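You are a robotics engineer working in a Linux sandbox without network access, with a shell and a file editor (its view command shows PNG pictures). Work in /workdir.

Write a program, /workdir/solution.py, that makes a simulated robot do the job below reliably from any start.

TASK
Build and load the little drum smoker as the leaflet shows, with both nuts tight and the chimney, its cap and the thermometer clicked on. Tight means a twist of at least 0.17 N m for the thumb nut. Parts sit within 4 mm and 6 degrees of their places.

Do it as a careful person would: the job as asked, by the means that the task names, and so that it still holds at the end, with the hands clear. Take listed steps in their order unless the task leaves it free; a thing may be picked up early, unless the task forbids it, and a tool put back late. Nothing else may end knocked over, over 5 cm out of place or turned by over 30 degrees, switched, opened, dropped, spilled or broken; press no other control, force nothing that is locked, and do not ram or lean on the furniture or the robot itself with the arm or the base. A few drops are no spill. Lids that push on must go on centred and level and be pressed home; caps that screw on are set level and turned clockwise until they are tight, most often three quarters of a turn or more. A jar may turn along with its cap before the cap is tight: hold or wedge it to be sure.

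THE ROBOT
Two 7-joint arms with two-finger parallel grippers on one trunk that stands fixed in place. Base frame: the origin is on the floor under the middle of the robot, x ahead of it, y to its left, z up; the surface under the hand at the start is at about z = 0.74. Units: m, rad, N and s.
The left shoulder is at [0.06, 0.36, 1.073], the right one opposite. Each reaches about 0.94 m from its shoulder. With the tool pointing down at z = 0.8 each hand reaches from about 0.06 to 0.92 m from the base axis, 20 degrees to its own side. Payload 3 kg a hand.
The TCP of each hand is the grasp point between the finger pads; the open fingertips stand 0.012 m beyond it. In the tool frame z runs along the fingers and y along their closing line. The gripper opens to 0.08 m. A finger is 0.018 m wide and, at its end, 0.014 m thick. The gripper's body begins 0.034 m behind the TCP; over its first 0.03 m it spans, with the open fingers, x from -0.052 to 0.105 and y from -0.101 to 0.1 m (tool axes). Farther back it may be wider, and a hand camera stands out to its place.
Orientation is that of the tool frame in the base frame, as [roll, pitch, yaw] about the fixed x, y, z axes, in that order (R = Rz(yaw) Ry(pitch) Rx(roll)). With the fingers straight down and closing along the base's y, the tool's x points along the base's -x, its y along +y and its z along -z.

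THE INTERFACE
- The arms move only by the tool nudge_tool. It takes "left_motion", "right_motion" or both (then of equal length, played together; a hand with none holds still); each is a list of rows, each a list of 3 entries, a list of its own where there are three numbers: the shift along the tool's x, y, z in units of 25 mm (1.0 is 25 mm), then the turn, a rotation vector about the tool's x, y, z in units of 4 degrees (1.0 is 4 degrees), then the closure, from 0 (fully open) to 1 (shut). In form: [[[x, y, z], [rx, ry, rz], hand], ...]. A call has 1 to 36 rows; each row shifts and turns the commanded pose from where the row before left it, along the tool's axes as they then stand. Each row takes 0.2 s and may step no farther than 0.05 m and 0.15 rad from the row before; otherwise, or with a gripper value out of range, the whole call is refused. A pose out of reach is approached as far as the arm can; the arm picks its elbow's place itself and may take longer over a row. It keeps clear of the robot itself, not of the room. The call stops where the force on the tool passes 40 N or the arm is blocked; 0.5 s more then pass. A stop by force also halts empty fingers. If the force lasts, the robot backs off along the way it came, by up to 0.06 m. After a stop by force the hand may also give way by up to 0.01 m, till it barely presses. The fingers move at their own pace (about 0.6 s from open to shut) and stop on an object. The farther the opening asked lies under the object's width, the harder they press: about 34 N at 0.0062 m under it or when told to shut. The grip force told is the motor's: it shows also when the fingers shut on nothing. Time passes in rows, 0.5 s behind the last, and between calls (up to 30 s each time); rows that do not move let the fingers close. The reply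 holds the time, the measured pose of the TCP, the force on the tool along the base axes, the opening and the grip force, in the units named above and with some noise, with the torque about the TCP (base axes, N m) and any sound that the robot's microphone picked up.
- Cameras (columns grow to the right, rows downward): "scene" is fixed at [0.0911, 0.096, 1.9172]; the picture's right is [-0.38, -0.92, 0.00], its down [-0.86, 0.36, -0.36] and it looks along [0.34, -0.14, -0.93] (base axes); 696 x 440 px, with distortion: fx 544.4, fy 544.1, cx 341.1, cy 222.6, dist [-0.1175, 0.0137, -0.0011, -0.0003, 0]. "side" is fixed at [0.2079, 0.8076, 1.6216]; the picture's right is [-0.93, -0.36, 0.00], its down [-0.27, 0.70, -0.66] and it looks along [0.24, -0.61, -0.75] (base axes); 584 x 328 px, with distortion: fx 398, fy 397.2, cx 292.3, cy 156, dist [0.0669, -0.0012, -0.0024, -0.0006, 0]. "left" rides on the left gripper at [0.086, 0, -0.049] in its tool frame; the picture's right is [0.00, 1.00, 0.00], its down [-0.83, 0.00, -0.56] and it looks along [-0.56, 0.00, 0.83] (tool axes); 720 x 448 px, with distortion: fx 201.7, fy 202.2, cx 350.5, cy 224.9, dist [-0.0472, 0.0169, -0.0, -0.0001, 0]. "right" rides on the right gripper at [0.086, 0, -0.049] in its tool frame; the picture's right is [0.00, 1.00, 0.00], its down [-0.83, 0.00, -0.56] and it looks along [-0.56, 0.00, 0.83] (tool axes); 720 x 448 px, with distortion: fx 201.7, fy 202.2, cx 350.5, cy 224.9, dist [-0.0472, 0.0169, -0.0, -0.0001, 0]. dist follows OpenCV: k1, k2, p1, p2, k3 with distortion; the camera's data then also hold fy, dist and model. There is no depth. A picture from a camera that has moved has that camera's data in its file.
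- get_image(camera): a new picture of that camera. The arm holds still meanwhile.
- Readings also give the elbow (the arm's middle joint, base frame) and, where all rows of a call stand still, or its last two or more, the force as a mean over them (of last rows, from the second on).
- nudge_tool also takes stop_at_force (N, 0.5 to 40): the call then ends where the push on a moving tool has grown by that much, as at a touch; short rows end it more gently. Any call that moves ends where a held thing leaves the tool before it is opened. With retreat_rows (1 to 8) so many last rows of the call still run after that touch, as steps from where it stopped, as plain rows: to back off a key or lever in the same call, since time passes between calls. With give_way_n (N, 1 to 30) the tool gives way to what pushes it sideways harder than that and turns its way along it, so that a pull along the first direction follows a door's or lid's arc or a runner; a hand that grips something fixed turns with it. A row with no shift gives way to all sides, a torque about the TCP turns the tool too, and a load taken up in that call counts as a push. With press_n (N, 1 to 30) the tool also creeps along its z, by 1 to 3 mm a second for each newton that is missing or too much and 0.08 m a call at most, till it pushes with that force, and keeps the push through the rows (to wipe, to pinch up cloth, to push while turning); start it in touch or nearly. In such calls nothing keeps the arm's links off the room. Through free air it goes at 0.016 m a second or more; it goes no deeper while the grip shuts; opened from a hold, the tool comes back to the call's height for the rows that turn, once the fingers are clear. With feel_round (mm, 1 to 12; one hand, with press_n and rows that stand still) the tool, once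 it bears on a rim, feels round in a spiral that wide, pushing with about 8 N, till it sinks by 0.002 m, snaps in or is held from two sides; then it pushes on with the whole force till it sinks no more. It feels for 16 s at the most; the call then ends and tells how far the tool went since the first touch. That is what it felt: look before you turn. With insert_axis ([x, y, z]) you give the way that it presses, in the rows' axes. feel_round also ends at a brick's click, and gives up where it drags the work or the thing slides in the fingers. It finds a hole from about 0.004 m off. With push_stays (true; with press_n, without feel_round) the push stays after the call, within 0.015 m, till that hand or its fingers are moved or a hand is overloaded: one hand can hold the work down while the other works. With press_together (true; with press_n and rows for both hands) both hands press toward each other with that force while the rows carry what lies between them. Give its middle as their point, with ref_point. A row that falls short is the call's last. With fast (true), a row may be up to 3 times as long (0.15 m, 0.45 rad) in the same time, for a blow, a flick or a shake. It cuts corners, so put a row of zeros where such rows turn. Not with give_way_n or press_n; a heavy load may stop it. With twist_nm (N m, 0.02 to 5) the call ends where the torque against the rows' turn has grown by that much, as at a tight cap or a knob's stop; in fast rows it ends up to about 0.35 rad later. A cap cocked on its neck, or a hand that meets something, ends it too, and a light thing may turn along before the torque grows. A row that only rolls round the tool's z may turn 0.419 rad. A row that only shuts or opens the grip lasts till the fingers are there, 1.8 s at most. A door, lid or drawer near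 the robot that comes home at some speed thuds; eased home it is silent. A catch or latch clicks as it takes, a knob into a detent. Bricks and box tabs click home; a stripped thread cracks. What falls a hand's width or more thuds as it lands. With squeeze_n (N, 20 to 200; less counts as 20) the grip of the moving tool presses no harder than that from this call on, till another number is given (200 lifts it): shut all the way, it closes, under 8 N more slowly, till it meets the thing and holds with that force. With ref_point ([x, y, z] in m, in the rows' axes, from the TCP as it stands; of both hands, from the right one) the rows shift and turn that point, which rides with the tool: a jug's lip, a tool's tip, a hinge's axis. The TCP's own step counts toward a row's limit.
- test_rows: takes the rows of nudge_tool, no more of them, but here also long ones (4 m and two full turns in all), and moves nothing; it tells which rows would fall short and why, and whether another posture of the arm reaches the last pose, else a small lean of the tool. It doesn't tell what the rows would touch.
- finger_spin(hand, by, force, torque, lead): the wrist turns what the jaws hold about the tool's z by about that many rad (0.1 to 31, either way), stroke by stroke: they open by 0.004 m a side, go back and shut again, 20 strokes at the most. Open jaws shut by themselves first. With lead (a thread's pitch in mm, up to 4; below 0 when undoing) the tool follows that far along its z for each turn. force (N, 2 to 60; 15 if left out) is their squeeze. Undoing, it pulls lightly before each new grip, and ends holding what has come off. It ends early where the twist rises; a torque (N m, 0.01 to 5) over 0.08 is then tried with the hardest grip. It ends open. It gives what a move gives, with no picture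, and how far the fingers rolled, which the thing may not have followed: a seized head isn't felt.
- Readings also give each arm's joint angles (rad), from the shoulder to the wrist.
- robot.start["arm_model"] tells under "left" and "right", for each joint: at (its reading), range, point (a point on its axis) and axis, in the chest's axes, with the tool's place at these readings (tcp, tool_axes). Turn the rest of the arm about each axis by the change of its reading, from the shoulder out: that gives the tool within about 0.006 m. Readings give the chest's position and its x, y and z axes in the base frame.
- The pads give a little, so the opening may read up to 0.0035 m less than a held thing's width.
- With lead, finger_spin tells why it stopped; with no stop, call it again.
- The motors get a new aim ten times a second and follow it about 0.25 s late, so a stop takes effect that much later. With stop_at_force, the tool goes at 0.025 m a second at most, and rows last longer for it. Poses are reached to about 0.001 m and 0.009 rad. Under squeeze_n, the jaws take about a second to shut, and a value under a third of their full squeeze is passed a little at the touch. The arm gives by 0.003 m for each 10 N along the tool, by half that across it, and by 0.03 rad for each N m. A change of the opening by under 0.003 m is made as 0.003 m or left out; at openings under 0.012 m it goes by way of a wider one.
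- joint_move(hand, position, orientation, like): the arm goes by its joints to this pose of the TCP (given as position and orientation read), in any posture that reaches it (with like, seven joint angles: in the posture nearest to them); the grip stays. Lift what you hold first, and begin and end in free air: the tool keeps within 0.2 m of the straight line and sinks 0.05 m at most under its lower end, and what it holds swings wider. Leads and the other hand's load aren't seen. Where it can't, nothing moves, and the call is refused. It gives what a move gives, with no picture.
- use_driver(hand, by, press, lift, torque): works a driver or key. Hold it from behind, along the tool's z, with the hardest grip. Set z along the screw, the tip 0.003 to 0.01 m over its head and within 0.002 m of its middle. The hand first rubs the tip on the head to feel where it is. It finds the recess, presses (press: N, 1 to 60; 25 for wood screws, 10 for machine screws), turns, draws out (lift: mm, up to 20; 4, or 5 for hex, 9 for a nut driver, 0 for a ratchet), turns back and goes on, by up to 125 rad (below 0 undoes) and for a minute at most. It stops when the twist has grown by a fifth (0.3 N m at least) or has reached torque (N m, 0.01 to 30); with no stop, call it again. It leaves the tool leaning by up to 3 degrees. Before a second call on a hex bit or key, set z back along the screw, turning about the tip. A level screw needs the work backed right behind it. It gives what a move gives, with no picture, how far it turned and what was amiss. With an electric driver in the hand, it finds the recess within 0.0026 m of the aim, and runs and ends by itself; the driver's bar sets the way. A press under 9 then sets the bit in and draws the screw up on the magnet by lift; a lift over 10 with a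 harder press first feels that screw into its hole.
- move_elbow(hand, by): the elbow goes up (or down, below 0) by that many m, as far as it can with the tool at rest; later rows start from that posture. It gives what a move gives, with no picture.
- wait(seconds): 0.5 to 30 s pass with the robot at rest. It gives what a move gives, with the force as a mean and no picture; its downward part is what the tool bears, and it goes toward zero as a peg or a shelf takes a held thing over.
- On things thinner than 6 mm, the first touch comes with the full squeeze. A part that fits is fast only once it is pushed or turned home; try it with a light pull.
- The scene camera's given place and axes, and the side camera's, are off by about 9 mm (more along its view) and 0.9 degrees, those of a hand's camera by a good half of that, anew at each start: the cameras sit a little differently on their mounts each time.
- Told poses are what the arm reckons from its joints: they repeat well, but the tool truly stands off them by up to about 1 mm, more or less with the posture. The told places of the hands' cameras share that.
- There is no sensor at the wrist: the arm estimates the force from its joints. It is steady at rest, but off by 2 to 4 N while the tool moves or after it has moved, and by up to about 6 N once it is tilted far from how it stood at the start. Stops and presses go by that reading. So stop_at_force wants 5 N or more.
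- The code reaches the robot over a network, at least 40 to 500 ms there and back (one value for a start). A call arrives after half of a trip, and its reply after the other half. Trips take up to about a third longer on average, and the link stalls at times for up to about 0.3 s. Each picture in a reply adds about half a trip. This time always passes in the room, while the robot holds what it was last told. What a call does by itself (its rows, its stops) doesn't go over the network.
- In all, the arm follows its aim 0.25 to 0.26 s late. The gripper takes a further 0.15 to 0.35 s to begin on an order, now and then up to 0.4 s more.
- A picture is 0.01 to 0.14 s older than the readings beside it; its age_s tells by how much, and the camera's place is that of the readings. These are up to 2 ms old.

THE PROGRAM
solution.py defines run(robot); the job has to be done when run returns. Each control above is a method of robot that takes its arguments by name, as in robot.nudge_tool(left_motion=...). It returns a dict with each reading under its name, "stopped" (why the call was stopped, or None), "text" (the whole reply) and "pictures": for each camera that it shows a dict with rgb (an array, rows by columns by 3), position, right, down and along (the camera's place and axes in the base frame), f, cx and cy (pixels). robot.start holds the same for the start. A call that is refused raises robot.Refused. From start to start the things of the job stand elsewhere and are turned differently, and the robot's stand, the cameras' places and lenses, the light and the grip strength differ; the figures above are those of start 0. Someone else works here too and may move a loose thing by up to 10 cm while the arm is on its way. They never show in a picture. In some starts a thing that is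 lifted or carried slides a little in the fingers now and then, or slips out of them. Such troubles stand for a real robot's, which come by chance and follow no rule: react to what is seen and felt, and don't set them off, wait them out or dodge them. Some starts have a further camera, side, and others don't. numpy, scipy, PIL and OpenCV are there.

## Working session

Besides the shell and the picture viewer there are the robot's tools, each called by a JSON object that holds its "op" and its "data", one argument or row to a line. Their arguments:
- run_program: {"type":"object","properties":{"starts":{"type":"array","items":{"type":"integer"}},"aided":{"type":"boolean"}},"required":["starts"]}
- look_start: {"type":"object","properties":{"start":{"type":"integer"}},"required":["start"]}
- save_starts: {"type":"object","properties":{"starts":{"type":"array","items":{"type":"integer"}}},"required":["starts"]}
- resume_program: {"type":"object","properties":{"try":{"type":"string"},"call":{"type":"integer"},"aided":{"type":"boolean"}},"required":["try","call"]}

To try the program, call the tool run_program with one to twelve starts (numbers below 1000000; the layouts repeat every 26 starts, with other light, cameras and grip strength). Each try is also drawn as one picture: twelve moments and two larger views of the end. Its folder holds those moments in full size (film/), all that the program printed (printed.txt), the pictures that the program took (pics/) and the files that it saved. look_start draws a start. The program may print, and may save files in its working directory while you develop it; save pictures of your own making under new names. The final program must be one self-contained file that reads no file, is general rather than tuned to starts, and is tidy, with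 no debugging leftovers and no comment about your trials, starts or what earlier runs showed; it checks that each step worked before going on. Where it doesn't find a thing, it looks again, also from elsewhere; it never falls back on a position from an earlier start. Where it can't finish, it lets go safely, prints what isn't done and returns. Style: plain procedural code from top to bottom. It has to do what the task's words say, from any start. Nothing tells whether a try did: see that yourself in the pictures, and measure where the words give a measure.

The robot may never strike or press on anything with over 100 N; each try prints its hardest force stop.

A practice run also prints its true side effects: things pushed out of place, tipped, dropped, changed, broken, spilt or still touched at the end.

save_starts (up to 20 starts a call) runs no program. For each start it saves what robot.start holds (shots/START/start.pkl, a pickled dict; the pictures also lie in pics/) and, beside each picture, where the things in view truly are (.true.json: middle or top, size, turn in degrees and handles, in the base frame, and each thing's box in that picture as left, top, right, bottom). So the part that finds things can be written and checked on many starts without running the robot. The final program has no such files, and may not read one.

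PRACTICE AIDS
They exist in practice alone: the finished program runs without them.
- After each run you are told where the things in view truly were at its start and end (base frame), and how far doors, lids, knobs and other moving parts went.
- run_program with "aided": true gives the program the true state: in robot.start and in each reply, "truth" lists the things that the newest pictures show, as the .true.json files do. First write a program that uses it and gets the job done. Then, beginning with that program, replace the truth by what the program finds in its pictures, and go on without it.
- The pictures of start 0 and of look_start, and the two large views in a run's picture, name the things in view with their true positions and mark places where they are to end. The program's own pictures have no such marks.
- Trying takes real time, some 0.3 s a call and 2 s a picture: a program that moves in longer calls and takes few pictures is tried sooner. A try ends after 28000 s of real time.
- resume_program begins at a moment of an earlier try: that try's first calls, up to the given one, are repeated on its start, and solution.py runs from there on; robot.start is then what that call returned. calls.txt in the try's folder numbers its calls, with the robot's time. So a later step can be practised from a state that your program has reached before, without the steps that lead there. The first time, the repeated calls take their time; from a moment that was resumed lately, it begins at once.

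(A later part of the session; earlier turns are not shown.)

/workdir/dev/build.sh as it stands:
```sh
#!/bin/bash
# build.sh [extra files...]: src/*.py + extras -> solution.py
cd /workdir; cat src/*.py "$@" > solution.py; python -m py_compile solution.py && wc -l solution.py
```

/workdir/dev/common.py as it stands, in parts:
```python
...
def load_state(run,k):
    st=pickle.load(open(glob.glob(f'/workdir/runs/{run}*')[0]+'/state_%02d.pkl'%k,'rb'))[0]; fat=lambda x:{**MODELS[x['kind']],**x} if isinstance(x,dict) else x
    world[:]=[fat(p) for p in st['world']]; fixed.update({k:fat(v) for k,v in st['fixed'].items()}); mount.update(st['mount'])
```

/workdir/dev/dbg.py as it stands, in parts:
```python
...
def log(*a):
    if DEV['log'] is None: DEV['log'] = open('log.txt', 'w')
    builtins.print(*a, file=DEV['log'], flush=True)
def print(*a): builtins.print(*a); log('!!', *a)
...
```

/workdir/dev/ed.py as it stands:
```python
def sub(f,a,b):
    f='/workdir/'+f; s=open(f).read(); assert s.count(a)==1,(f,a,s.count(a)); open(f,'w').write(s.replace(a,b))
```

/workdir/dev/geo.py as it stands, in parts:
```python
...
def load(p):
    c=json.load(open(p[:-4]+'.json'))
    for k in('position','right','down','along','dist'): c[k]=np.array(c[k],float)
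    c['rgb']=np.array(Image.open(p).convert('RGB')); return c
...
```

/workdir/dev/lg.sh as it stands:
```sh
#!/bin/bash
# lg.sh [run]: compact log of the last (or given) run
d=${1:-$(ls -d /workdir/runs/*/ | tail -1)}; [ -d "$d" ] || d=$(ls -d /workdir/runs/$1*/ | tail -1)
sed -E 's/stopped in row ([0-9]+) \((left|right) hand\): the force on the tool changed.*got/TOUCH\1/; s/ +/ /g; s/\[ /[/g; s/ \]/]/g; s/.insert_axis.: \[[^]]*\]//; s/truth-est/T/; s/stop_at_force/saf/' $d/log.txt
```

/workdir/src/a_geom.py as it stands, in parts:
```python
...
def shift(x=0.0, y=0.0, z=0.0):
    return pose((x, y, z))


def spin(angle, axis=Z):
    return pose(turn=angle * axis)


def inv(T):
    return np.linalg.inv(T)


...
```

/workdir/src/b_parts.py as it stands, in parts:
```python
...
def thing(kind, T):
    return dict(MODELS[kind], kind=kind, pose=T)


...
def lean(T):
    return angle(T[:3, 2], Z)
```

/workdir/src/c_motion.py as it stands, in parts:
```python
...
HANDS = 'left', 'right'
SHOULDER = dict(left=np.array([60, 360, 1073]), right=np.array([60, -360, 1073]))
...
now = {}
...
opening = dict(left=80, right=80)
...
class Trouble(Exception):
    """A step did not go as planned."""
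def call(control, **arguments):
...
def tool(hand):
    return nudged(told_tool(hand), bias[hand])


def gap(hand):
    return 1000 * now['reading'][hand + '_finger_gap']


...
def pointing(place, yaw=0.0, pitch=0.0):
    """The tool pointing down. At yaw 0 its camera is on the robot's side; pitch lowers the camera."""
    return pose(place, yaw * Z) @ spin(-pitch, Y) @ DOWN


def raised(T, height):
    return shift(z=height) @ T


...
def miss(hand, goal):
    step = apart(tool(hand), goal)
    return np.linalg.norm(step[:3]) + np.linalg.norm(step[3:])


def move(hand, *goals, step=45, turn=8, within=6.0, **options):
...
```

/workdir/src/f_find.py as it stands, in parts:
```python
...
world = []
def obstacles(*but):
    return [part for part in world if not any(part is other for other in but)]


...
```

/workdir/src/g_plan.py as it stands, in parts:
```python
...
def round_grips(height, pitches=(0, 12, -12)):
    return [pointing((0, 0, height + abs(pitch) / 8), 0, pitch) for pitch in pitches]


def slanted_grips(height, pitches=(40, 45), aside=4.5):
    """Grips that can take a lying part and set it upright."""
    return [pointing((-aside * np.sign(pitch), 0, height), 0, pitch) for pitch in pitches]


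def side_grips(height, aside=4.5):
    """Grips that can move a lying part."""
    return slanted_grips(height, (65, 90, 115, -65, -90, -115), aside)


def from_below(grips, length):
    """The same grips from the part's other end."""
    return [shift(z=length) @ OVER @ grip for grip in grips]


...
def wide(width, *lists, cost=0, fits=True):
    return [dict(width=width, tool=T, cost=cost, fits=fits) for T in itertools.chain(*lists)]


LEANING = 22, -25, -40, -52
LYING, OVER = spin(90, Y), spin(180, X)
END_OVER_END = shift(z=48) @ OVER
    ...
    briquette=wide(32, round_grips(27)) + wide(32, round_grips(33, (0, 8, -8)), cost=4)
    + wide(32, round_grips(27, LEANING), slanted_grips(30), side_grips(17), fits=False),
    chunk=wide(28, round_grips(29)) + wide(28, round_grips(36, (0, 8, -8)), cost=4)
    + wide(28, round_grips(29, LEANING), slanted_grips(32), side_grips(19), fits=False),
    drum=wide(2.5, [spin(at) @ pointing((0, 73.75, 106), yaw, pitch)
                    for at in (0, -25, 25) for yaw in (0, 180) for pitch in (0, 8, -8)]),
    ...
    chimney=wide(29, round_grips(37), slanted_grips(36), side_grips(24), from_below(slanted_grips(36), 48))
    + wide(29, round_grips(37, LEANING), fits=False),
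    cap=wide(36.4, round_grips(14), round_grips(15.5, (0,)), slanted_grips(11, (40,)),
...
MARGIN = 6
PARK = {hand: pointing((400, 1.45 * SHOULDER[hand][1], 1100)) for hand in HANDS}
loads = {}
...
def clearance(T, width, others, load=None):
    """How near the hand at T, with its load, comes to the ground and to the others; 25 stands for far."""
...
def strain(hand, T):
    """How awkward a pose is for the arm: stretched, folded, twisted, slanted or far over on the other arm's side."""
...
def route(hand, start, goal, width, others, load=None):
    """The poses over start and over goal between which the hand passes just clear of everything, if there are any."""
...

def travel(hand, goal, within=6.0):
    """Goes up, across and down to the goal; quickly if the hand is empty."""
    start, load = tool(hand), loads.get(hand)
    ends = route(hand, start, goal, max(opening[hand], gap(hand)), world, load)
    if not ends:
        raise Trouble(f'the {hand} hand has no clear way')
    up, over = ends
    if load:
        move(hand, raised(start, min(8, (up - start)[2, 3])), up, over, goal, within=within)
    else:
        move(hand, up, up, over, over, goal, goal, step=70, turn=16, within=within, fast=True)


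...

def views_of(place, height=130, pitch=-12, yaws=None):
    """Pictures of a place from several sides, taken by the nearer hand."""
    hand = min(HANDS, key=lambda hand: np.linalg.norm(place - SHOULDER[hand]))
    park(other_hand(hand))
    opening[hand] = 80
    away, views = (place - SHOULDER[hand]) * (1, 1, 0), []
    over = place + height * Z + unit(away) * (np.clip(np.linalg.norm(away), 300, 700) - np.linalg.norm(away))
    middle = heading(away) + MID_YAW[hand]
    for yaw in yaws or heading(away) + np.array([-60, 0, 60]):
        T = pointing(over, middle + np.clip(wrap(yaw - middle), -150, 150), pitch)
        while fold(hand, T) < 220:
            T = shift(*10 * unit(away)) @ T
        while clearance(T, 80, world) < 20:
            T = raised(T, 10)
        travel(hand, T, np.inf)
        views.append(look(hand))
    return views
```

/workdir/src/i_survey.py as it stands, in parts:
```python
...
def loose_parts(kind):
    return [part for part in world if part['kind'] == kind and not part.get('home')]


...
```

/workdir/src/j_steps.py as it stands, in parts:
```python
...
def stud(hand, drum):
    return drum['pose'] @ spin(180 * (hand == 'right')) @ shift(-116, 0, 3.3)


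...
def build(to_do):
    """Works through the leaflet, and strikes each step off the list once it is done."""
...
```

```bash
cd /workdir; cat > dev/q3.py <<'EOF'
import sys,re,glob,numpy as np
for d in sys.argv[1:]:
    f=glob.glob('/workdir/runs/'+d+'*')[0]+'/log.txt'; B=None; last={}; print(d)
    L=open(f).read().split('\n')
    for l in L:
        m=re.match(r"\[ *([-0-9.]+) +([-0-9.]+) +([-0-9.]+) *\] \{'left",l)
        if m: B=np.array(m.groups(),float)
        m=re.match(r"(\d+) t\S+ ([lr]) (\w+) (\d+) .*?\[ *([-0-9.]+) +([-0-9.]+) +([-0-9.]+) *\] y(\S+) l(\S+) .* q3 (\S+)",l)
        if not m or B is None: continue
        n,h,c,rows,x,y,z,yaw,ln,q=m.groups(); p=B+[float(y),-float(x),float(z)]; s=np.array([60,360 if h=='l' else -360])
        cur=(round(np.hypot(*(p[:2]-s))),round(np.degrees(np.arctan2(*(p[:2]-s)[::-1]))),round(p[2]),int(yaw),float(q))
        if h in last and abs(cur[4]-last[h][4])>0.65: print(' ',n,h,c[:1],last[h],'->',cur)
        last[h]=cur
EOF
python dev/q3.py 037 038_start58 038_start86 | head -70; python - <<'EOF'
import pickle
st=pickle.load(open('/workdir/shots/5/start.pkl','rb'))
a=st['arm_model']['right']
print(a if len(str(a))<1500 else str(a)[:1500])
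EOF
```

```text
037
  271 l n (376, 26, 1098, 0, -0.1) -> (411, -10, 847, 0, 2.2)
  275 l n (411, -10, 788, 0, 2.5) -> (593, -20, 1043, -60, 0.7)
  318 l n (377, 26, 1098, 0, 0.8) -> (572, -42, 826, -75, 2.0)
  333 l n (611, -24, 1088, 75, 1.5) -> (374, 26, 1099, 0, 0.8)
038_start58
  135 r n (374, -26, 1100, 0, -0.9) -> (441, 20, 830, 75, -1.9)
  208 r n (723, 24, 890, 81, -1.9) -> (373, -25, 1099, 0, -0.9)
  295 r n (373, -25, 1099, 0, -0.9) -> (756, 2, 866, 19, -2.0)
  309 r n (699, 2, 901, 62, -1.8) -> (375, -26, 1099, 0, -1.0)
  311 r n (375, -26, 1099, 0, -1.0) -> (758, 1, 866, 170, -1.7)
  325 r n (699, 2, 902, 61, -1.8) -> (375, -26, 1098, 0, -1.0)
  327 r n (375, -26, 1098, 0, -1.0) -> (759, 1, 869, -40, -2.1)
  341 r n (699, 2, 902, 61, -1.7) -> (376, -26, 1100, 1, -1.0)
  343 r n (376, -26, 1100, 1, -1.0) -> (758, 1, 868, 79, -1.7)
  357 r n (699, 2, 902, 62, -1.9) -> (374, -26, 1099, 0, -1.0)
  359 r n (374, -26, 1099, 0, -1.0) -> (758, 1, 868, 19, -1.9)
  373 r n (699, 2, 903, 62, -1.8) -> (375, -26, 1097, 0, -1.0)
  375 r n (375, -26, 1097, 0, -1.0) -> (759, 1, 868, 169, -1.7)
  389 r n (699, 2, 902, 61, -1.8) -> (375, -26, 1099, 0, -1.0)
  391 r n (375, -26, 1099, 0, -1.0) -> (758, 1, 867, 79, -1.7)
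  405 r n (699, 2, 902, 62, -1.9) -> (375, -25, 1100, 0, -1.0)
  407 r n (375, -25, 1100, 0, -1.0) -> (758, 1, 869, -40, -2.1)
  421 r n (699, 1, 902, 61, -1.7) -> (375, -26, 1098, 0, -1.0)
  423 r n (375, -26, 1098, 0, -1.0) -> (759, 1, 870, 19, -1.7)
  437 r n (699, 2, 902, 62, -1.8) -> (375, -25, 1099, 0, -1.0)
  439 r n (375, -25, 1099, 0, -1.0) -> (758, 1, 867, 169, -1.7)
  447 r n (756, 1, 872, 170, -1.8) -> (374, -25, 1100, 0, -0.9)
038_start86
  292 r n (375, -26, 1098, 0, -0.4) -> (428, 25, 956, -46, 0.5)
  294 r n (428, 25, 956, -46, 0.5) -> (427, 25, 844, 134, -0.2)
  304 r n (428, 25, 954, -46, 0.3) -> (428, 25, 844, 134, -0.5)
  320 r n (428, 25, 954, -47, 0.1) -> (427, 25, 844, 133, -0.6)
  330 r n (428, 25, 954, -46, 0.1) -> (428, 25, 844, 134, -0.7)
  340 r n (429, 25, 954, -47, 0.0) -> (428, 25, 844, 134, -0.9)
  356 r n (427, 25, 953, -46, 0.0) -> (428, 25, 844, 134, -0.8)
  366 r n (428, 25, 955, -46, -0.0) -> (428, 25, 844, 134, -0.8)
  376 r n (428, 25, 954, -46, -0.1) -> (428, 25, 844, 134, -2.0)
  378 r n (428, 25, 844, 134, -2.0) -> (375, -26, 1098, 0, -0.6)
{'at': [-0.03246, -0.05184, 0.00192, 2.14344, 0.00157, 1.04964, -0.03037], 'range': [[-2.86234, 2.86234], [-1.72788, 1.72788], [-2.86234, 2.86234], [0.10472, 3.03687], [-2.86234, 2.86234], [-0.57596, 3.12414], [-3.64774, 2.07694]], 'point': [[0.06, -0.36, 0.0], [0.06, -0.36, 0.0], [0.0436, -0.3595, 0.3156], [0.126, -0.362, 0.3199], [0.4999, -0.3734, 0.2004], [0.4999, -0.3734, 0.2004], [0.588, -0.376, 0.0934]], 'axis': [[0.0, 0.0, 1.0], [0.0324, 0.9995, 0.0], [-0.0518, 0.0017, 0.9987], [0.0305, 0.9995, -0.0001], [0.867, -0.0265, -0.4975], [0.0313, 0.9995, 0.0013], [0.0005, 0.0013, -1.0]], 'slides': [False, False, False, False, False, False, False], 'tcp': [0.588, -0.3759, -0.0066], 'tool_axes':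 [[-1.0, 0.0009, -0.0005], [0.0009, 1.0, 0.0013], [0.0005, 0.0013, -1.0]]}
```

```bash
cd /workdir; cat > /tmp/e6.py <<'EOF'
exec(open('/workdir/dev/ed.py').read())
g='src/g_plan.py'
sub(g,'''PARK = {hand: pointing((400, 1.45 * SHOULDER[hand][1], 1100)) for hand in HANDS}''','''PARK = {hand: pointing((660, 1.3 * SHOULDER[hand][1], 1060)) for hand in HANDS}''')
s=open(g).read()
a=s.index('def travel('); b=s.index('def views_of')
s=s[:a]+'''def hop(hand, goal, within):
    """Goes up, across and down to the goal; quickly if the hand is empty."""
    start, load = tool(hand), loads.get(hand)
    ends = route(hand, start, goal, max(opening[hand], gap(hand)), world, load)
    if not ends:
        raise Trouble(f'the {hand} hand has no clear way')
    up, over = ends
    if load:
        move(hand, raised(start, min(8, (up - start)[2, 3])), up, over, goal, within=within)
    else:
        move(hand, up, up, over, over, goal, goal, step=70, turn=16, within=within, fast=True)


def other_hand(hand):
    return HANDS[hand == 'left']


def parked(hand):
    return miss(hand, PARK[hand]) < 20


def park(hand):
    """Takes the hand out of the other's way, and untwists its arm if need be."""
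    try:
        if not parked(hand):
            hop(hand, PARK[hand], 20)
    except Trouble:
        if clearance(raised(tool(hand), -50), 80, world, loads.get(hand)) < 20:
            raise
    if not parked(hand) or arm_twist(hand) > 0.6:
        call('joint_move', hand=hand, position=(PARK[hand][:3, 3] / 1000).tolist(), orientation=[np.pi, 0, np.pi],
             like=now['robot'].start[hand + '_joint angles'])


def travel(hand, goal, within=6.0):
    """Hops to the goal; an arm that falls short because it is twisted starts anew from its parking place."""
    try:
        hop(hand, goal, within)
    except Trouble:
        if now['reading']['stopped'] or arm_twist(hand) < 0.6:
            raise
        park(hand)
        hop(hand, goal, within)


'''+s[b:]
open(g,'w').write(s)
sub(g,'''def from_below(''','''def end_grips(length, aside):
    """Grips that can move a lying part by its two ends."""
    return [shift(-aside, 0, length / 2) @ LYING @ spin(roll) for roll in (90, -90)]


def from_below(''')
sub(g,'''slanted_grips(30), side_grips(17), fits=False),''','''slanted_grips(30), side_grips(17), fits=False)
    + wide(34.6, end_grips(34.6, 7), cost=2, fits=False),''')
sub(g,'''slanted_grips(32), side_grips(19), fits=False),''','''slanted_grips(32), side_grips(19), fits=False)
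    + wide(38.4, end_grips(38.4, 7), cost=2, fits=False),''')
sub(g,'''    + wide(29, round_grips(37, LEANING), fits=False),''','''    + wide(29, round_grips(37, LEANING), fits=False) + wide(48, end_grips(48, 12), cost=2, fits=False),''')
EOF
python /tmp/e6.py
cat > dev/dry.py <<'EOF'

# plan every step without moving
def dry_install(kind, host, offset, *way_in):
    o = ''; keep = None
    if not loose_parts(kind): builtins.print('MISSING', kind); return dict(thing(kind, host['pose'] @ offset))
    for flip in (0, 1) if kind == 'chimney' else (0,):
        if kind == 'chimney':
            keep = loose_parts(kind)[0]['pose'] if keep is None else keep
            loose_parts(kind)[0]['pose'] = keep @ END_OVER_END if flip else keep
        for k in range(4):
            try: part, (hand, grip, T, leave), direct = _choose(loose_parts(kind), host['pose'] @ offset, [])
            except Trouble as e: builtins.print('NO WAY', kind, flip); part = loose_parts(kind)[0]; break
            o += '%s%s p%.0f s%.1f/%.1f c%.0f/%.0f|' % ('' if direct else 'STOP ', hand[0], 180 - lean(grip['tool']), strain(hand, T), strain(hand, leave), clearance(T, grip['width'] + 6, obstacles(part)), clearance(leave, grip['width'] + 6, obstacles(part)))
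            if direct: break
            part['pose'] = leave @ inv(grip['tool'])
        o += ' / '
    log('   dry', kind, o)
    part['pose'] = host['pose'] @ offset; part['home'] = True; return part
install = dry_install
def tighten(drum, nuts):
    for h, n in zip(HANDS, nuts): n['pose'] = stud(h, drum)
    return [9, 9]
square_lid = lambda *a: 0
print = lambda *a: log('!!', *a)
EOF
cat > dev/u5.py <<'EOF'
# offline planner on a run's survey state: python u5.py RUN...
exec(open("/workdir/dev/common.py").read())
import builtins
parked=lambda h: True
arm_twist=lambda h: 0
workable=lambda p,c: c[0][1:] if c else None
_choose=choose
log=lambda *a: builtins.print(*a) if any(k in str(a) for k in os.environ.get('K','STOP chim therm').split()) else 0
exec(open('/workdir/dev/dry.py').read())
for r in sys.argv[1:]:
    load_state(r,0); survey=lambda: world[0]; builtins.print('==',r)
    build(['basket', 'fuel', 'drum', 'nuts', 'proof that the nuts are tight', 'rods', 'sausages', 'lid', 'thermometer', 'chimney', 'cap', 'last check'])
EOF
time timeout 300 python -u dev/u5.py 038_start86
```

```text
== 038_start86
   dry chunk STOP l p22 s3.2/1.8 c17/17|r p0 s0.0/0.0 c17/9| / 
   dry thermometer l p12 s1.6/1.0 c21/13| / 
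   dry chimney STOP r p90 s0.1/2.3 c15/12|r p40 s4.2/3.3 c4/12| / STOP r p90 s0.1/1.9 c15/12|r p40 s4.2/3.3 c4/12| / 
real	1m7.489s
user	1m7.215s
sys	0m0.091s
```

```bash
cd /workdir; dev/build.sh dev/dbg.py dev/dry.py
```

```text
1780 solution.py
```

{"op": "run_program", "data": {
  "starts": [4,10,14,15,16,18,19,20,22,23,25],
  "aided": true
}}

```text
start 4: the program ran to its end; ended at 152 s after 61 calls; force stops 0; side effects: none; picture: runs/039_start4/film.png
truly, at the start (base frame, m): charcoal basket middle [0.423, -0.366, 0.762], turned -7.0 degrees; briquette middle [0.672, -0.214, 0.769], turned -64.0 degrees; briquette middle [0.616, -0.2, 0.769], turned -90.0 degrees; briquette middle [0.55, -0.2, 0.769], turned -90.0 degrees; briquette middle [0.53, -0.347, 0.769], turned 90.0 degrees; hickory chunk middle [0.401, -0.236, 0.771], turned 43.0 degrees; smoker drum middle [0.62, 0.412, 0.812], turned -83.0 degrees; hanging rod middle [0.411, 0.07, 0.767], turned -90.0 degrees; hanging rod middle [0.466, 0.07, 0.767], turned -90.0 degrees; sausage hanger middle [0.537, 0.21, 0.817], turned 0.0 degrees; sausage hanger middle [0.577, 0.21, 0.817], turned 0.0 degrees; sausage hanger middle [0.617, 0.21, 0.817], turned 0.0 degrees; sausage hanger middle [0.657, 0.21, 0.817], turned 0.0 degrees; smoker lid middle [0.724, -0.348, 0.785], turned 80.0 degrees; thumb nut middle [0.511, -0.061, 0.763], turned 88.0 degrees; thumb nut middle [0.541, -0.289, 0.763], turned 6.0 degrees
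truly, at the end (base frame, m): charcoal basket middle [0.423, -0.366, 0.762], turned -7.0 degrees; briquette middle [0.672, -0.214, 0.769], turned -64.0 degrees; briquette middle [0.616, -0.2, 0.769], turned -90.0 degrees; briquette middle [0.55, -0.2, 0.769], turned -90.0 degrees; briquette middle [0.53, -0.347, 0.769], turned 90.0 degrees; hickory chunk middle [0.401, -0.236, 0.771], turned 43.0 degrees; smoker drum middle [0.62, 0.412, 0.812], turned -83.0 degrees; hanging rod middle [0.411, 0.07, 0.767], turned -90.0 degrees; hanging rod middle [0.466, 0.07, 0.767], turned -90.0 degrees; sausage hanger middle [0.537, 0.21, 0.817], turned 0.0 degrees; sausage hanger middle [0.577, 0.21, 0.817], turned 0.0 degrees; sausage hanger middle [0.617, 0.21, 0.817], turned 0.0 degrees; sausage hanger middle [0.657, 0.21, 0.817], turned 0.0 degrees; smoker lid middle [0.724, -0.348, 0.785], turned 80.0 degrees; thumb nut middle [0.511, -0.061, 0.763], turned 88.0 degrees; thumb nut middle [0.541, -0.289, 0.763], turned 6.0 degrees

start 10: the program ran to its end; ended at 152 s after 59 calls; force stops 0; side effects: none; picture: runs/039_start10/film.png
truly, at the start (base frame, m): charcoal basket middle [0.505, -0.355, 0.762], turned -90.0 degrees; briquette middle [0.732, -0.2, 0.769], turned -90.0 degrees; briquette middle [0.675, -0.214, 0.769], turned -43.0 degrees; briquette middle [0.515, -0.067, 0.769], turned 68.0 degrees; briquette middle [0.534, -0.2, 0.769], turned -90.0 degrees; hickory chunk middle [0.445, -0.24, 0.771], turned -175.0 degrees; smoker drum middle [0.663, 0.393, 0.812], turned -171.0 degrees; hanging rod middle [0.461, 0.07, 0.767], turned -90.0 degrees; hanging rod middle [0.516, 0.07, 0.767], turned -90.0 degrees; sausage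 hanger middle [0.587, 0.21, 0.817], turned 0.0 degrees; sausage hanger middle [0.627, 0.21, 0.817], turned 0.0 degrees; sausage hanger middle [0.667, 0.21, 0.817], turned 0.0 degrees; sausage hanger middle [0.707, 0.21, 0.817], turned 0.0 degrees; smoker lid middle [0.701, -0.393, 0.785], turned -49.0 degrees; thumb nut middle [0.622, -0.225, 0.763], turned -109.0 degrees; thumb nut middle [0.44, -0.157, 0.763], turned 0.0 degrees
truly, at the end (base frame, m): charcoal basket middle [0.505, -0.355, 0.762], turned -90.0 degrees; briquette middle [0.732, -0.2, 0.769], turned -90.0 degrees; briquette middle [0.675, -0.214, 0.769], turned -43.0 degrees; briquette middle [0.515, -0.067, 0.769], turned 68.0 degrees; briquette middle [0.534, -0.2, 0.769], turned -90.0 degrees; hickory chunk middle [0.445, -0.24, 0.771], turned -175.0 degrees; smoker drum middle [0.663, 0.393, 0.812], turned -171.0 degrees; hanging rod middle [0.461, 0.07, 0.767], turned -90.0 degrees; hanging rod middle [0.516, 0.07, 0.767], turned -90.0 degrees; sausage hanger middle [0.587, 0.21, 0.817], turned 0.0 degrees; sausage hanger middle [0.627, 0.21, 0.817], turned 0.0 degrees; sausage hanger middle [0.667, 0.21, 0.817], turned 0.0 degrees; sausage hanger middle [0.707, 0.21, 0.817], turned 0.0 degrees; smoker lid middle [0.701, -0.393, 0.785], turned -49.0 degrees; thumb nut middle [0.622, -0.225, 0.763], turned -109.0 degrees; thumb nut middle [0.44, -0.157, 0.763], turned 0.0 degrees

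start 14: the program ran to its end; ended at 164 s after 60 calls; force stops 0; side effects: none; picture: runs/039_start14/film.png
truly, at the start (base frame, m): charcoal basket middle [0.535, -0.396, 0.762], turned 7.0 degrees; briquette middle [0.773, -0.173, 0.769], turned 125.0 degrees; briquette middle [0.716, -0.2, 0.769], turned -90.0 degrees; briquette middle [0.501, -0.119, 0.769], turned -105.0 degrees; briquette middle [0.608, -0.25, 0.769], turned -72.0 degrees; hickory chunk middle [0.545, -0.241, 0.771], turned -165.0 degrees; smoker drum middle [0.617, 0.445, 0.812], turned 133.0 degrees; hanging rod middle [0.511, 0.07, 0.767], turned -90.0 degrees; hanging rod middle [0.566, 0.07, 0.767], turned -90.0 degrees; sausage hanger middle [0.637, 0.21, 0.817], turned 0.0 degrees; sausage hanger middle [0.677, 0.21, 0.817], turned 0.0 degrees; sausage hanger middle [0.717, 0.21, 0.817], turned 0.0 degrees; sausage hanger middle [0.757, 0.21, 0.817], turned 0.0 degrees; smoker lid middle [0.75, -0.333, 0.785], turned 12.0 degrees; thumb nut middle [0.512, -0.055, 0.763], turned -90.0 degrees; thumb nut middle [0.572, -0.055, 0.763], turned -90.0 degrees
truly, at the end (base frame, m): charcoal basket middle [0.535, -0.396, 0.762], turned 7.0 degrees; briquette middle [0.773, -0.173, 0.769], turned 125.0 degrees; briquette middle [0.716, -0.2, 0.769], turned -90.0 degrees; briquette middle [0.501, -0.119, 0.769], turned -105.0 degrees; briquette middle [0.608, -0.25, 0.769], turned -72.0 degrees; hickory chunk middle [0.545, -0.241, 0.771], turned -165.0 degrees; smoker drum middle [0.617, 0.445, 0.812], turned 133.0 degrees; hanging rod middle [0.511, 0.07, 0.767], turned -90.0 degrees; hanging rod middle [0.566, 0.07, 0.767], turned -90.0 degrees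; sausage hanger middle [0.637, 0.21, 0.817], turned 0.0 degrees; sausage hanger middle [0.677, 0.21, 0.817], turned 0.0 degrees; sausage hanger middle [0.717, 0.21, 0.817], turned 0.0 degrees; sausage hanger middle [0.757, 0.21, 0.817], turned 0.0 degrees; smoker lid middle [0.75, -0.333, 0.785], turned 12.0 degrees; thumb nut middle [0.512, -0.055, 0.763], turned -90.0 degrees; thumb nut middle [0.572, -0.055, 0.763], turned -90.0 degrees

start 15: the program ran to its end; ended at 146 s after 60 calls; force stops 0; side effects: none; picture: runs/039_start15/film.png
truly, at the start (base frame, m): charcoal basket middle [0.533, -0.445, 0.762], turned 97.0 degrees; briquette middle [0.782, -0.25, 0.769], turned -90.0 degrees; briquette middle [0.716, -0.25, 0.769], turned -90.0 degrees; briquette middle [0.498, -0.216, 0.769], turned -158.0 degrees; briquette middle [0.571, -0.28, 0.769], turned 161.0 degrees; hickory chunk middle [0.65, -0.304, 0.771], turned -6.0 degrees; smoker drum middle [0.591, 0.362, 0.812], turned -44.0 degrees; hanging rod middle [0.511, 0.02, 0.767], turned -90.0 degrees; hanging rod middle [0.566, 0.02, 0.767], turned -90.0 degrees; sausage hanger middle [0.637, 0.16, 0.817], turned 0.0 degrees; sausage hanger middle [0.677, 0.16, 0.817], turned 0.0 degrees; sausage hanger middle [0.717, 0.16, 0.817], turned 0.0 degrees; sausage hanger middle [0.757, 0.16, 0.817], turned 0.0 degrees; smoker lid middle [0.795, -0.408, 0.785], turned -111.0 degrees; thumb nut middle [0.48, -0.125, 0.763], turned 180.0 degrees; thumb nut middle [0.559, -0.224, 0.763], turned 9.0 degrees
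truly, at the end (base frame, m): charcoal basket middle [0.533, -0.445, 0.762], turned 97.0 degrees; briquette middle [0.782, -0.25, 0.769], turned -90.0 degrees; briquette middle [0.716, -0.25, 0.769], turned -90.0 degrees; briquette middle [0.498, -0.216, 0.769], turned -158.0 degrees; briquette middle [0.571, -0.28, 0.769], turned 161.0 degrees; hickory chunk middle [0.65, -0.304, 0.771], turned -6.0 degrees; smoker drum middle [0.591, 0.362, 0.812], turned -44.0 degrees; hanging rod middle [0.511, 0.02, 0.767], turned -90.0 degrees; hanging rod middle [0.566, 0.02, 0.767], turned -90.0 degrees; sausage hanger middle [0.637, 0.16, 0.817], turned 0.0 degrees; sausage hanger middle [0.677, 0.16, 0.817], turned 0.0 degrees; sausage hanger middle [0.717, 0.16, 0.817], turned 0.0 degrees; sausage hanger middle [0.757, 0.16, 0.817], turned 0.0 degrees; smoker lid middle [0.795, -0.408, 0.785], turned -111.0 degrees; thumb nut middle [0.48, -0.125, 0.763], turned 180.0 degrees; thumb nut middle [0.559, -0.224, 0.763], turned 9.0 degrees

start 16: the program ran to its end; ended at 157 s after 59 calls; force stops 0; side effects: none; picture: runs/039_start16/film.png
truly, at the start (base frame, m): charcoal basket middle [0.527, -0.273, 0.762], turned -164.0 degrees; briquette middle [0.794, -0.068, 0.769], turned 144.0 degrees; briquette middle [0.716, -0.1, 0.769], turned -90.0 degrees; briquette middle [0.631, -0.11, 0.769], turned -86.0 degrees; briquette middle [0.483, 0.041, 0.769], turned 133.0 degrees; hickory chunk middle [0.473, -0.122, 0.771], turned 59.0 degrees; smoker drum middle [0.705, 0.528, 0.812], turned 99.0 degrees; hanging rod middle [0.511, 0.17, 0.767], turned -90.0 degrees; hanging rod middle [0.566, 0.17, 0.767], turned -90.0 degrees;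 sausage hanger middle [0.637, 0.31, 0.817], turned 0.0 degrees; sausage hanger middle [0.677, 0.31, 0.817], turned 0.0 degrees; sausage hanger middle [0.717, 0.31, 0.817], turned 0.0 degrees; sausage hanger middle [0.757, 0.31, 0.817], turned 0.0 degrees; smoker lid middle [0.795, -0.25, 0.785], turned 97.0 degrees; thumb nut middle [0.668, -0.059, 0.763], turned -160.0 degrees; thumb nut middle [0.578, -0.143, 0.763], turned -80.0 degrees
truly, at the end (base frame, m): charcoal basket middle [0.527, -0.273, 0.762], turned -164.0 degrees; briquette middle [0.794, -0.068, 0.769], turned 144.0 degrees; briquette middle [0.716, -0.1, 0.769], turned -90.0 degrees; briquette middle [0.631, -0.11, 0.769], turned -86.0 degrees; briquette middle [0.483, 0.041, 0.769], turned 133.0 degrees; hickory chunk middle [0.473, -0.122, 0.771], turned 59.0 degrees; smoker drum middle [0.705, 0.528, 0.812], turned 99.0 degrees; hanging rod middle [0.511, 0.17, 0.767], turned -90.0 degrees; hanging rod middle [0.566, 0.17, 0.767], turned -90.0 degrees; sausage hanger middle [0.637, 0.31, 0.817], turned 0.0 degrees; sausage hanger middle [0.677, 0.31, 0.817], turned 0.0 degrees; sausage hanger middle [0.717, 0.31, 0.817], turned 0.0 degrees; sausage hanger middle [0.757, 0.31, 0.817], turned 0.0 degrees; smoker lid middle [0.795, -0.25, 0.785], turned 97.0 degrees; thumb nut middle [0.668, -0.059, 0.763], turned -160.0 degrees; thumb nut middle [0.578, -0.143, 0.763], turned -80.0 degrees

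start 18: the program ran to its end; ended at 161 s after 59 calls; force stops 0; side effects: none; picture: runs/039_start18/film.png
truly, at the start (base frame, m): charcoal basket middle [0.529, -0.339, 0.762], turned 47.0 degrees; briquette middle [0.798, -0.182, 0.769], turned 132.0 degrees; briquette middle [0.78, -0.119, 0.769], turned 136.0 degrees; briquette middle [0.65, -0.15, 0.769], turned -90.0 degrees; briquette middle [0.563, -0.197, 0.769], turned 145.0 degrees; hickory chunk middle [0.633, -0.204, 0.771], turned 102.0 degrees; smoker drum middle [0.693, 0.495, 0.812], turned -82.0 degrees; hanging rod middle [0.511, 0.12, 0.767], turned -90.0 degrees; hanging rod middle [0.566, 0.12, 0.767], turned -90.0 degrees; sausage hanger middle [0.637, 0.26, 0.817], turned 0.0 degrees; sausage hanger middle [0.677, 0.26, 0.817], turned 0.0 degrees; sausage hanger middle [0.717, 0.26, 0.817], turned 0.0 degrees; sausage hanger middle [0.757, 0.26, 0.817], turned 0.0 degrees; smoker lid middle [0.804, -0.337, 0.783], turned 112.0 degrees; thumb nut middle [0.506, -0.032, 0.763], turned -171.0 degrees; thumb nut middle [0.694, -0.138, 0.763], turned 83.0 degrees
truly, at the end (base frame, m): charcoal basket middle [0.529, -0.339, 0.762], turned 47.0 degrees; briquette middle [0.798, -0.182, 0.769], turned 132.0 degrees; briquette middle [0.78, -0.119, 0.769], turned 136.0 degrees; briquette middle [0.65, -0.15, 0.769], turned -90.0 degrees; briquette middle [0.563, -0.197, 0.769], turned 145.0 degrees; hickory chunk middle [0.633, -0.204, 0.771], turned 102.0 degrees; smoker drum middle [0.693, 0.495, 0.812], turned -82.0 degrees; hanging rod middle [0.511, 0.12, 0.767], turned -90.0 degrees; hanging rod middle [0.566, 0.12, 0.767], turned -90.0 degrees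; sausage hanger middle [0.637, 0.26, 0.817], turned 0.0 degrees; sausage hanger middle [0.677, 0.26, 0.817], turned 0.0 degrees; sausage hanger middle [0.717, 0.26, 0.817], turned 0.0 degrees; sausage hanger middle [0.757, 0.26, 0.817], turned 0.0 degrees; smoker lid middle [0.804, -0.337, 0.783], turned 112.0 degrees; thumb nut middle [0.506, -0.032, 0.763], turned -171.0 degrees; thumb nut middle [0.694, -0.138, 0.763], turned 83.0 degrees

start 19: the program ran to its end; ended at 167 s after 61 calls; force stops 0; side effects: none; picture: runs/039_start19/film.png
truly, at the start (base frame, m): charcoal basket middle [0.427, -0.361, 0.762], turned 6.0 degrees; briquette middle [0.721, -0.164, 0.769], turned -106.0 degrees; briquette middle [0.661, -0.21, 0.769], turned 163.0 degrees; briquette middle [0.518, -0.214, 0.769], turned 108.0 degrees; briquette middle [0.369, -0.151, 0.769], turned 12.0 degrees; hickory chunk middle [0.415, -0.168, 0.771], turned -91.0 degrees; smoker drum middle [0.541, 0.417, 0.812], turned -35.0 degrees; hanging rod middle [0.411, 0.07, 0.767], turned -90.0 degrees; hanging rod middle [0.466, 0.07, 0.767], turned -90.0 degrees; sausage hanger middle [0.537, 0.21, 0.817], turned 0.0 degrees; sausage hanger middle [0.577, 0.21, 0.817], turned 0.0 degrees; sausage hanger middle [0.617, 0.21, 0.817], turned 0.0 degrees; sausage hanger middle [0.657, 0.21, 0.817], turned 0.0 degrees; smoker lid middle [0.657, -0.388, 0.785], turned -134.0 degrees; thumb nut middle [0.38, -0.08, 0.763], turned -89.0 degrees; thumb nut middle [0.49, -0.049, 0.763], turned 129.0 degrees
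truly, at the end (base frame, m): charcoal basket middle [0.427, -0.361, 0.762], turned 6.0 degrees; briquette middle [0.721, -0.164, 0.769], turned -106.0 degrees; briquette middle [0.661, -0.21, 0.769], turned 163.0 degrees; briquette middle [0.518, -0.214, 0.769], turned 108.0 degrees; briquette middle [0.369, -0.151, 0.769], turned 12.0 degrees; hickory chunk middle [0.415, -0.168, 0.771], turned -91.0 degrees; smoker drum middle [0.541, 0.417, 0.812], turned -35.0 degrees; hanging rod middle [0.411, 0.07, 0.767], turned -90.0 degrees; hanging rod middle [0.466, 0.07, 0.767], turned -90.0 degrees; sausage hanger middle [0.537, 0.21, 0.817], turned 0.0 degrees; sausage hanger middle [0.577, 0.21, 0.817], turned 0.0 degrees; sausage hanger middle [0.617, 0.21, 0.817], turned 0.0 degrees; sausage hanger middle [0.657, 0.21, 0.817], turned 0.0 degrees; smoker lid middle [0.657, -0.388, 0.785], turned -134.0 degrees; thumb nut middle [0.38, -0.08, 0.763], turned -89.0 degrees; thumb nut middle [0.49, -0.049, 0.763], turned 129.0 degrees

start 20: the program ran to its end; ended at 166 s after 60 calls; force stops 0; side effects: none; picture: runs/039_start20/film.png
truly, at the start (base frame, m): charcoal basket middle [0.442, -0.344, 0.762], turned -160.0 degrees; briquette middle [0.661, -0.121, 0.769], turned 26.0 degrees; briquette middle [0.69, -0.2, 0.769], turned 24.0 degrees; briquette middle [0.502, -0.2, 0.769], turned 158.0 degrees; briquette middle [0.54, -0.141, 0.769], turned -98.0 degrees; hickory chunk middle [0.594, -0.191, 0.771], turned 8.0 degrees; smoker drum middle [0.534, 0.487, 0.812], turned -87.0 degrees; hanging rod middle [0.411, 0.12, 0.767], turned -90.0 degrees; hanging rod middle [0.466, 0.12, 0.767], turned -90.0 degrees; sausage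 hanger middle [0.537, 0.26, 0.817], turned 0.0 degrees; sausage hanger middle [0.577, 0.26, 0.817], turned 0.0 degrees; sausage hanger middle [0.617, 0.26, 0.817], turned 0.0 degrees; sausage hanger middle [0.657, 0.26, 0.817], turned 0.0 degrees; smoker lid middle [0.673, -0.347, 0.784], turned 34.0 degrees; thumb nut middle [0.419, -0.201, 0.763], turned 36.0 degrees; thumb nut middle [0.442, -0.043, 0.763], turned -138.0 degrees
truly, at the end (base frame, m): charcoal basket middle [0.442, -0.344, 0.762], turned -160.0 degrees; briquette middle [0.661, -0.121, 0.769], turned 26.0 degrees; briquette middle [0.69, -0.2, 0.769], turned 24.0 degrees; briquette middle [0.502, -0.2, 0.769], turned 158.0 degrees; briquette middle [0.54, -0.141, 0.769], turned -98.0 degrees; hickory chunk middle [0.594, -0.191, 0.771], turned 8.0 degrees; smoker drum middle [0.534, 0.487, 0.812], turned -87.0 degrees; hanging rod middle [0.411, 0.12, 0.767], turned -90.0 degrees; hanging rod middle [0.466, 0.12, 0.767], turned -90.0 degrees; sausage hanger middle [0.537, 0.26, 0.817], turned 0.0 degrees; sausage hanger middle [0.577, 0.26, 0.817], turned 0.0 degrees; sausage hanger middle [0.617, 0.26, 0.817], turned 0.0 degrees; sausage hanger middle [0.657, 0.26, 0.817], turned 0.0 degrees; smoker lid middle [0.673, -0.347, 0.784], turned 34.0 degrees; thumb nut middle [0.419, -0.201, 0.763], turned 36.0 degrees; thumb nut middle [0.442, -0.043, 0.763], turned -138.0 degrees

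start 22: the program ran to its end; ended at 153 s after 59 calls; force stops 0; side effects: none; picture: runs/039_start22/film.png
truly, at the start (base frame, m): charcoal basket middle [0.389, -0.4, 0.762], turned 37.0 degrees; briquette middle [0.654, -0.243, 0.769], turned -75.0 degrees; briquette middle [0.566, -0.25, 0.769], turned -90.0 degrees; briquette middle [0.5, -0.25, 0.769], turned -90.0 degrees; briquette middle [0.434, -0.25, 0.769], turned -90.0 degrees; hickory chunk middle [0.363, -0.219, 0.771], turned 10.0 degrees; smoker drum middle [0.558, 0.396, 0.812], turned -90.0 degrees; hanging rod middle [0.361, 0.02, 0.767], turned -90.0 degrees; hanging rod middle [0.416, 0.02, 0.767], turned -90.0 degrees; sausage hanger middle [0.487, 0.16, 0.817], turned 0.0 degrees; sausage hanger middle [0.527, 0.16, 0.817], turned 0.0 degrees; sausage hanger middle [0.567, 0.16, 0.817], turned 0.0 degrees; sausage hanger middle [0.607, 0.16, 0.817], turned 0.0 degrees; smoker lid middle [0.6, -0.419, 0.785], turned -111.0 degrees; thumb nut middle [0.362, -0.105, 0.763], turned -90.0 degrees; thumb nut middle [0.456, -0.097, 0.763], turned -25.0 degrees
truly, at the end (base frame, m): charcoal basket middle [0.389, -0.4, 0.762], turned 37.0 degrees; briquette middle [0.654, -0.243, 0.769], turned -75.0 degrees; briquette middle [0.566, -0.25, 0.769], turned -90.0 degrees; briquette middle [0.5, -0.25, 0.769], turned -90.0 degrees; briquette middle [0.434, -0.25, 0.769], turned -90.0 degrees; hickory chunk middle [0.363, -0.219, 0.771], turned 10.0 degrees; smoker drum middle [0.558, 0.396, 0.812], turned -90.0 degrees; hanging rod middle [0.361, 0.02, 0.767], turned -90.0 degrees; hanging rod middle [0.416, 0.02, 0.767], turned -90.0 degrees; sausage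 hanger middle [0.487, 0.16, 0.817], turned 0.0 degrees; sausage hanger middle [0.527, 0.16, 0.817], turned 0.0 degrees; sausage hanger middle [0.567, 0.16, 0.817], turned 0.0 degrees; sausage hanger middle [0.607, 0.16, 0.817], turned 0.0 degrees; smoker lid middle [0.6, -0.419, 0.785], turned -111.0 degrees; thumb nut middle [0.362, -0.105, 0.763], turned -90.0 degrees; thumb nut middle [0.456, -0.097, 0.763], turned -25.0 degrees

start 23: the program ran to its end; ended at 155 s after 59 calls; force stops 0; side effects: none; picture: runs/039_start23/film.png
truly, at the start (base frame, m): charcoal basket middle [0.361, -0.271, 0.762], turned 21.0 degrees; briquette middle [0.649, -0.021, 0.769], turned 39.0 degrees; briquette middle [0.562, -0.016, 0.769], turned 111.0 degrees; briquette middle [0.452, -0.105, 0.769], turned -157.0 degrees; briquette middle [0.458, -0.031, 0.769], turned 10.0 degrees; hickory chunk middle [0.428, 0.054, 0.771], turned 100.0 degrees; smoker drum middle [0.454, 0.583, 0.812], turned 37.0 degrees; hanging rod middle [0.361, 0.22, 0.767], turned -90.0 degrees; hanging rod middle [0.416, 0.22, 0.767], turned -90.0 degrees; sausage hanger middle [0.487, 0.36, 0.817], turned 0.0 degrees; sausage hanger middle [0.527, 0.36, 0.817], turned 0.0 degrees; sausage hanger middle [0.567, 0.36, 0.817], turned 0.0 degrees; sausage hanger middle [0.607, 0.36, 0.817], turned 0.0 degrees; smoker lid middle [0.599, -0.244, 0.785], turned -126.0 degrees; thumb nut middle [0.324, 0.092, 0.763], turned 105.0 degrees; thumb nut middle [0.38, 0.092, 0.763], turned -74.0 degrees
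truly, at the end (base frame, m): charcoal basket middle [0.361, -0.271, 0.762], turned 21.0 degrees; briquette middle [0.649, -0.021, 0.769], turned 39.0 degrees; briquette middle [0.562, -0.016, 0.769], turned 111.0 degrees; briquette middle [0.452, -0.105, 0.769], turned -157.0 degrees; briquette middle [0.458, -0.031, 0.769], turned 10.0 degrees; hickory chunk middle [0.428, 0.054, 0.771], turned 100.0 degrees; smoker drum middle [0.454, 0.583, 0.812], turned 37.0 degrees; hanging rod middle [0.361, 0.22, 0.767], turned -90.0 degrees; hanging rod middle [0.416, 0.22, 0.767], turned -90.0 degrees; sausage hanger middle [0.487, 0.36, 0.817], turned 0.0 degrees; sausage hanger middle [0.527, 0.36, 0.817], turned 0.0 degrees; sausage hanger middle [0.567, 0.36, 0.817], turned 0.0 degrees; sausage hanger middle [0.607, 0.36, 0.817], turned 0.0 degrees; smoker lid middle [0.599, -0.244, 0.785], turned -126.0 degrees; thumb nut middle [0.324, 0.092, 0.763], turned 105.0 degrees; thumb nut middle [0.38, 0.092, 0.763], turned -74.0 degrees

start 25: the program ran to its end; ended at 168 s after 61 calls; force stops 0; side effects: none; picture: runs/039_start25/film.png
truly, at the start (base frame, m): charcoal basket middle [0.475, -0.474, 0.762], turned -99.0 degrees; briquette middle [0.618, -0.288, 0.769], turned -163.0 degrees; briquette middle [0.613, -0.231, 0.769], turned 13.0 degrees; briquette middle [0.522, -0.237, 0.769], turned -46.0 degrees; briquette middle [0.432, -0.357, 0.769], turned -47.0 degrees; hickory chunk middle [0.388, -0.271, 0.771], turned 148.0 degrees; smoker drum middle [0.508, 0.363, 0.812], turned 48.0 degrees; hanging rod middle [0.411, 0.02, 0.767], turned -90.0 degrees; hanging rod middle [0.466, 0.02, 0.767], turned -90.0 degrees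; sausage hanger middle [0.537, 0.16, 0.817], turned 0.0 degrees; sausage hanger middle [0.577, 0.16, 0.817], turned 0.0 degrees; sausage hanger middle [0.617, 0.16, 0.817], turned 0.0 degrees; sausage hanger middle [0.657, 0.16, 0.817], turned 0.0 degrees; smoker lid middle [0.666, -0.433, 0.785], turned -100.0 degrees; thumb nut middle [0.484, -0.302, 0.763], turned 75.0 degrees; thumb nut middle [0.412, -0.128, 0.763], turned -36.0 degrees
truly, at the end (base frame, m): charcoal basket middle [0.475, -0.474, 0.762], turned -99.0 degrees; briquette middle [0.618, -0.288, 0.769], turned -163.0 degrees; briquette middle [0.613, -0.231, 0.769], turned 13.0 degrees; briquette middle [0.522, -0.237, 0.769], turned -46.0 degrees; briquette middle [0.432, -0.357, 0.769], turned -47.0 degrees; hickory chunk middle [0.388, -0.271, 0.771], turned 148.0 degrees; smoker drum middle [0.508, 0.363, 0.812], turned 48.0 degrees; hanging rod middle [0.411, 0.02, 0.767], turned -90.0 degrees; hanging rod middle [0.466, 0.02, 0.767], turned -90.0 degrees; sausage hanger middle [0.537, 0.16, 0.817], turned 0.0 degrees; sausage hanger middle [0.577, 0.16, 0.817], turned 0.0 degrees; sausage hanger middle [0.617, 0.16, 0.817], turned 0.0 degrees; sausage hanger middle [0.657, 0.16, 0.817], turned 0.0 degrees; smoker lid middle [0.666, -0.433, 0.785], turned -100.0 degrees; thumb nut middle [0.484, -0.302, 0.763], turned 75.0 degrees; thumb nut middle [0.412, -0.128, 0.763], turned -36.0 degrees
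```

```bash
cd /workdir; ls runs | tail -20; wc -l src/*; cat dev/build.sh; cat dev/sm.sh
```

```text
031_start37
032_start38
033_start50
034_start50
035_start31
036_start31
037_start27
038_start58
038_start86
039_start10
039_start14
039_start15
039_start16
039_start18
039_start19
039_start20
039_start22
039_start23
039_start25
039_start4
  197 src/a_geom.py
   76 src/b_parts.py
  128 src/c_motion.py
  211 src/d_see.py
   47 src/e_calib.py
  168 src/f_find.py
  309 src/g_plan.py
  148 src/h_handle.py
  104 src/i_survey.py
  252 src/j_steps.py
 1640 total
#!/bin/bash
# build.sh [extra files...]: src/*.py + extras -> solution.py
cd /workdir; cat src/*.py "$@" > solution.py; python -m py_compile solution.py && wc -l solution.py
#!/bin/bash
# sm.sh [run]: summary of a debug run
/workdir/dev/lg.sh $1 | grep -E "^==|plan|lowered|!!|HOST|look_for|confirm|oriented|heard|REFUSED|test |^real|feel_round|measure_load \[[^]]*([2-9]|[1-9][0-9])\.|joint" | sed -E 's/ cpu .*//; s/ tilt [0-9]+ yaw [-0-9.]+//g' | awk '/^==/{printf "\n%s %s:",$2,$4; next}{printf " |%s",substr($0,1,190)}' | sed -E 's/ \| (plan|confirm) [a-z]+/ | \1/g; s/confirm (\[[^]]*\]) [a-z]+ \[[^]]*\] l[0-9.]+ y[-0-9.]+/confirm \1/g'; echo
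```

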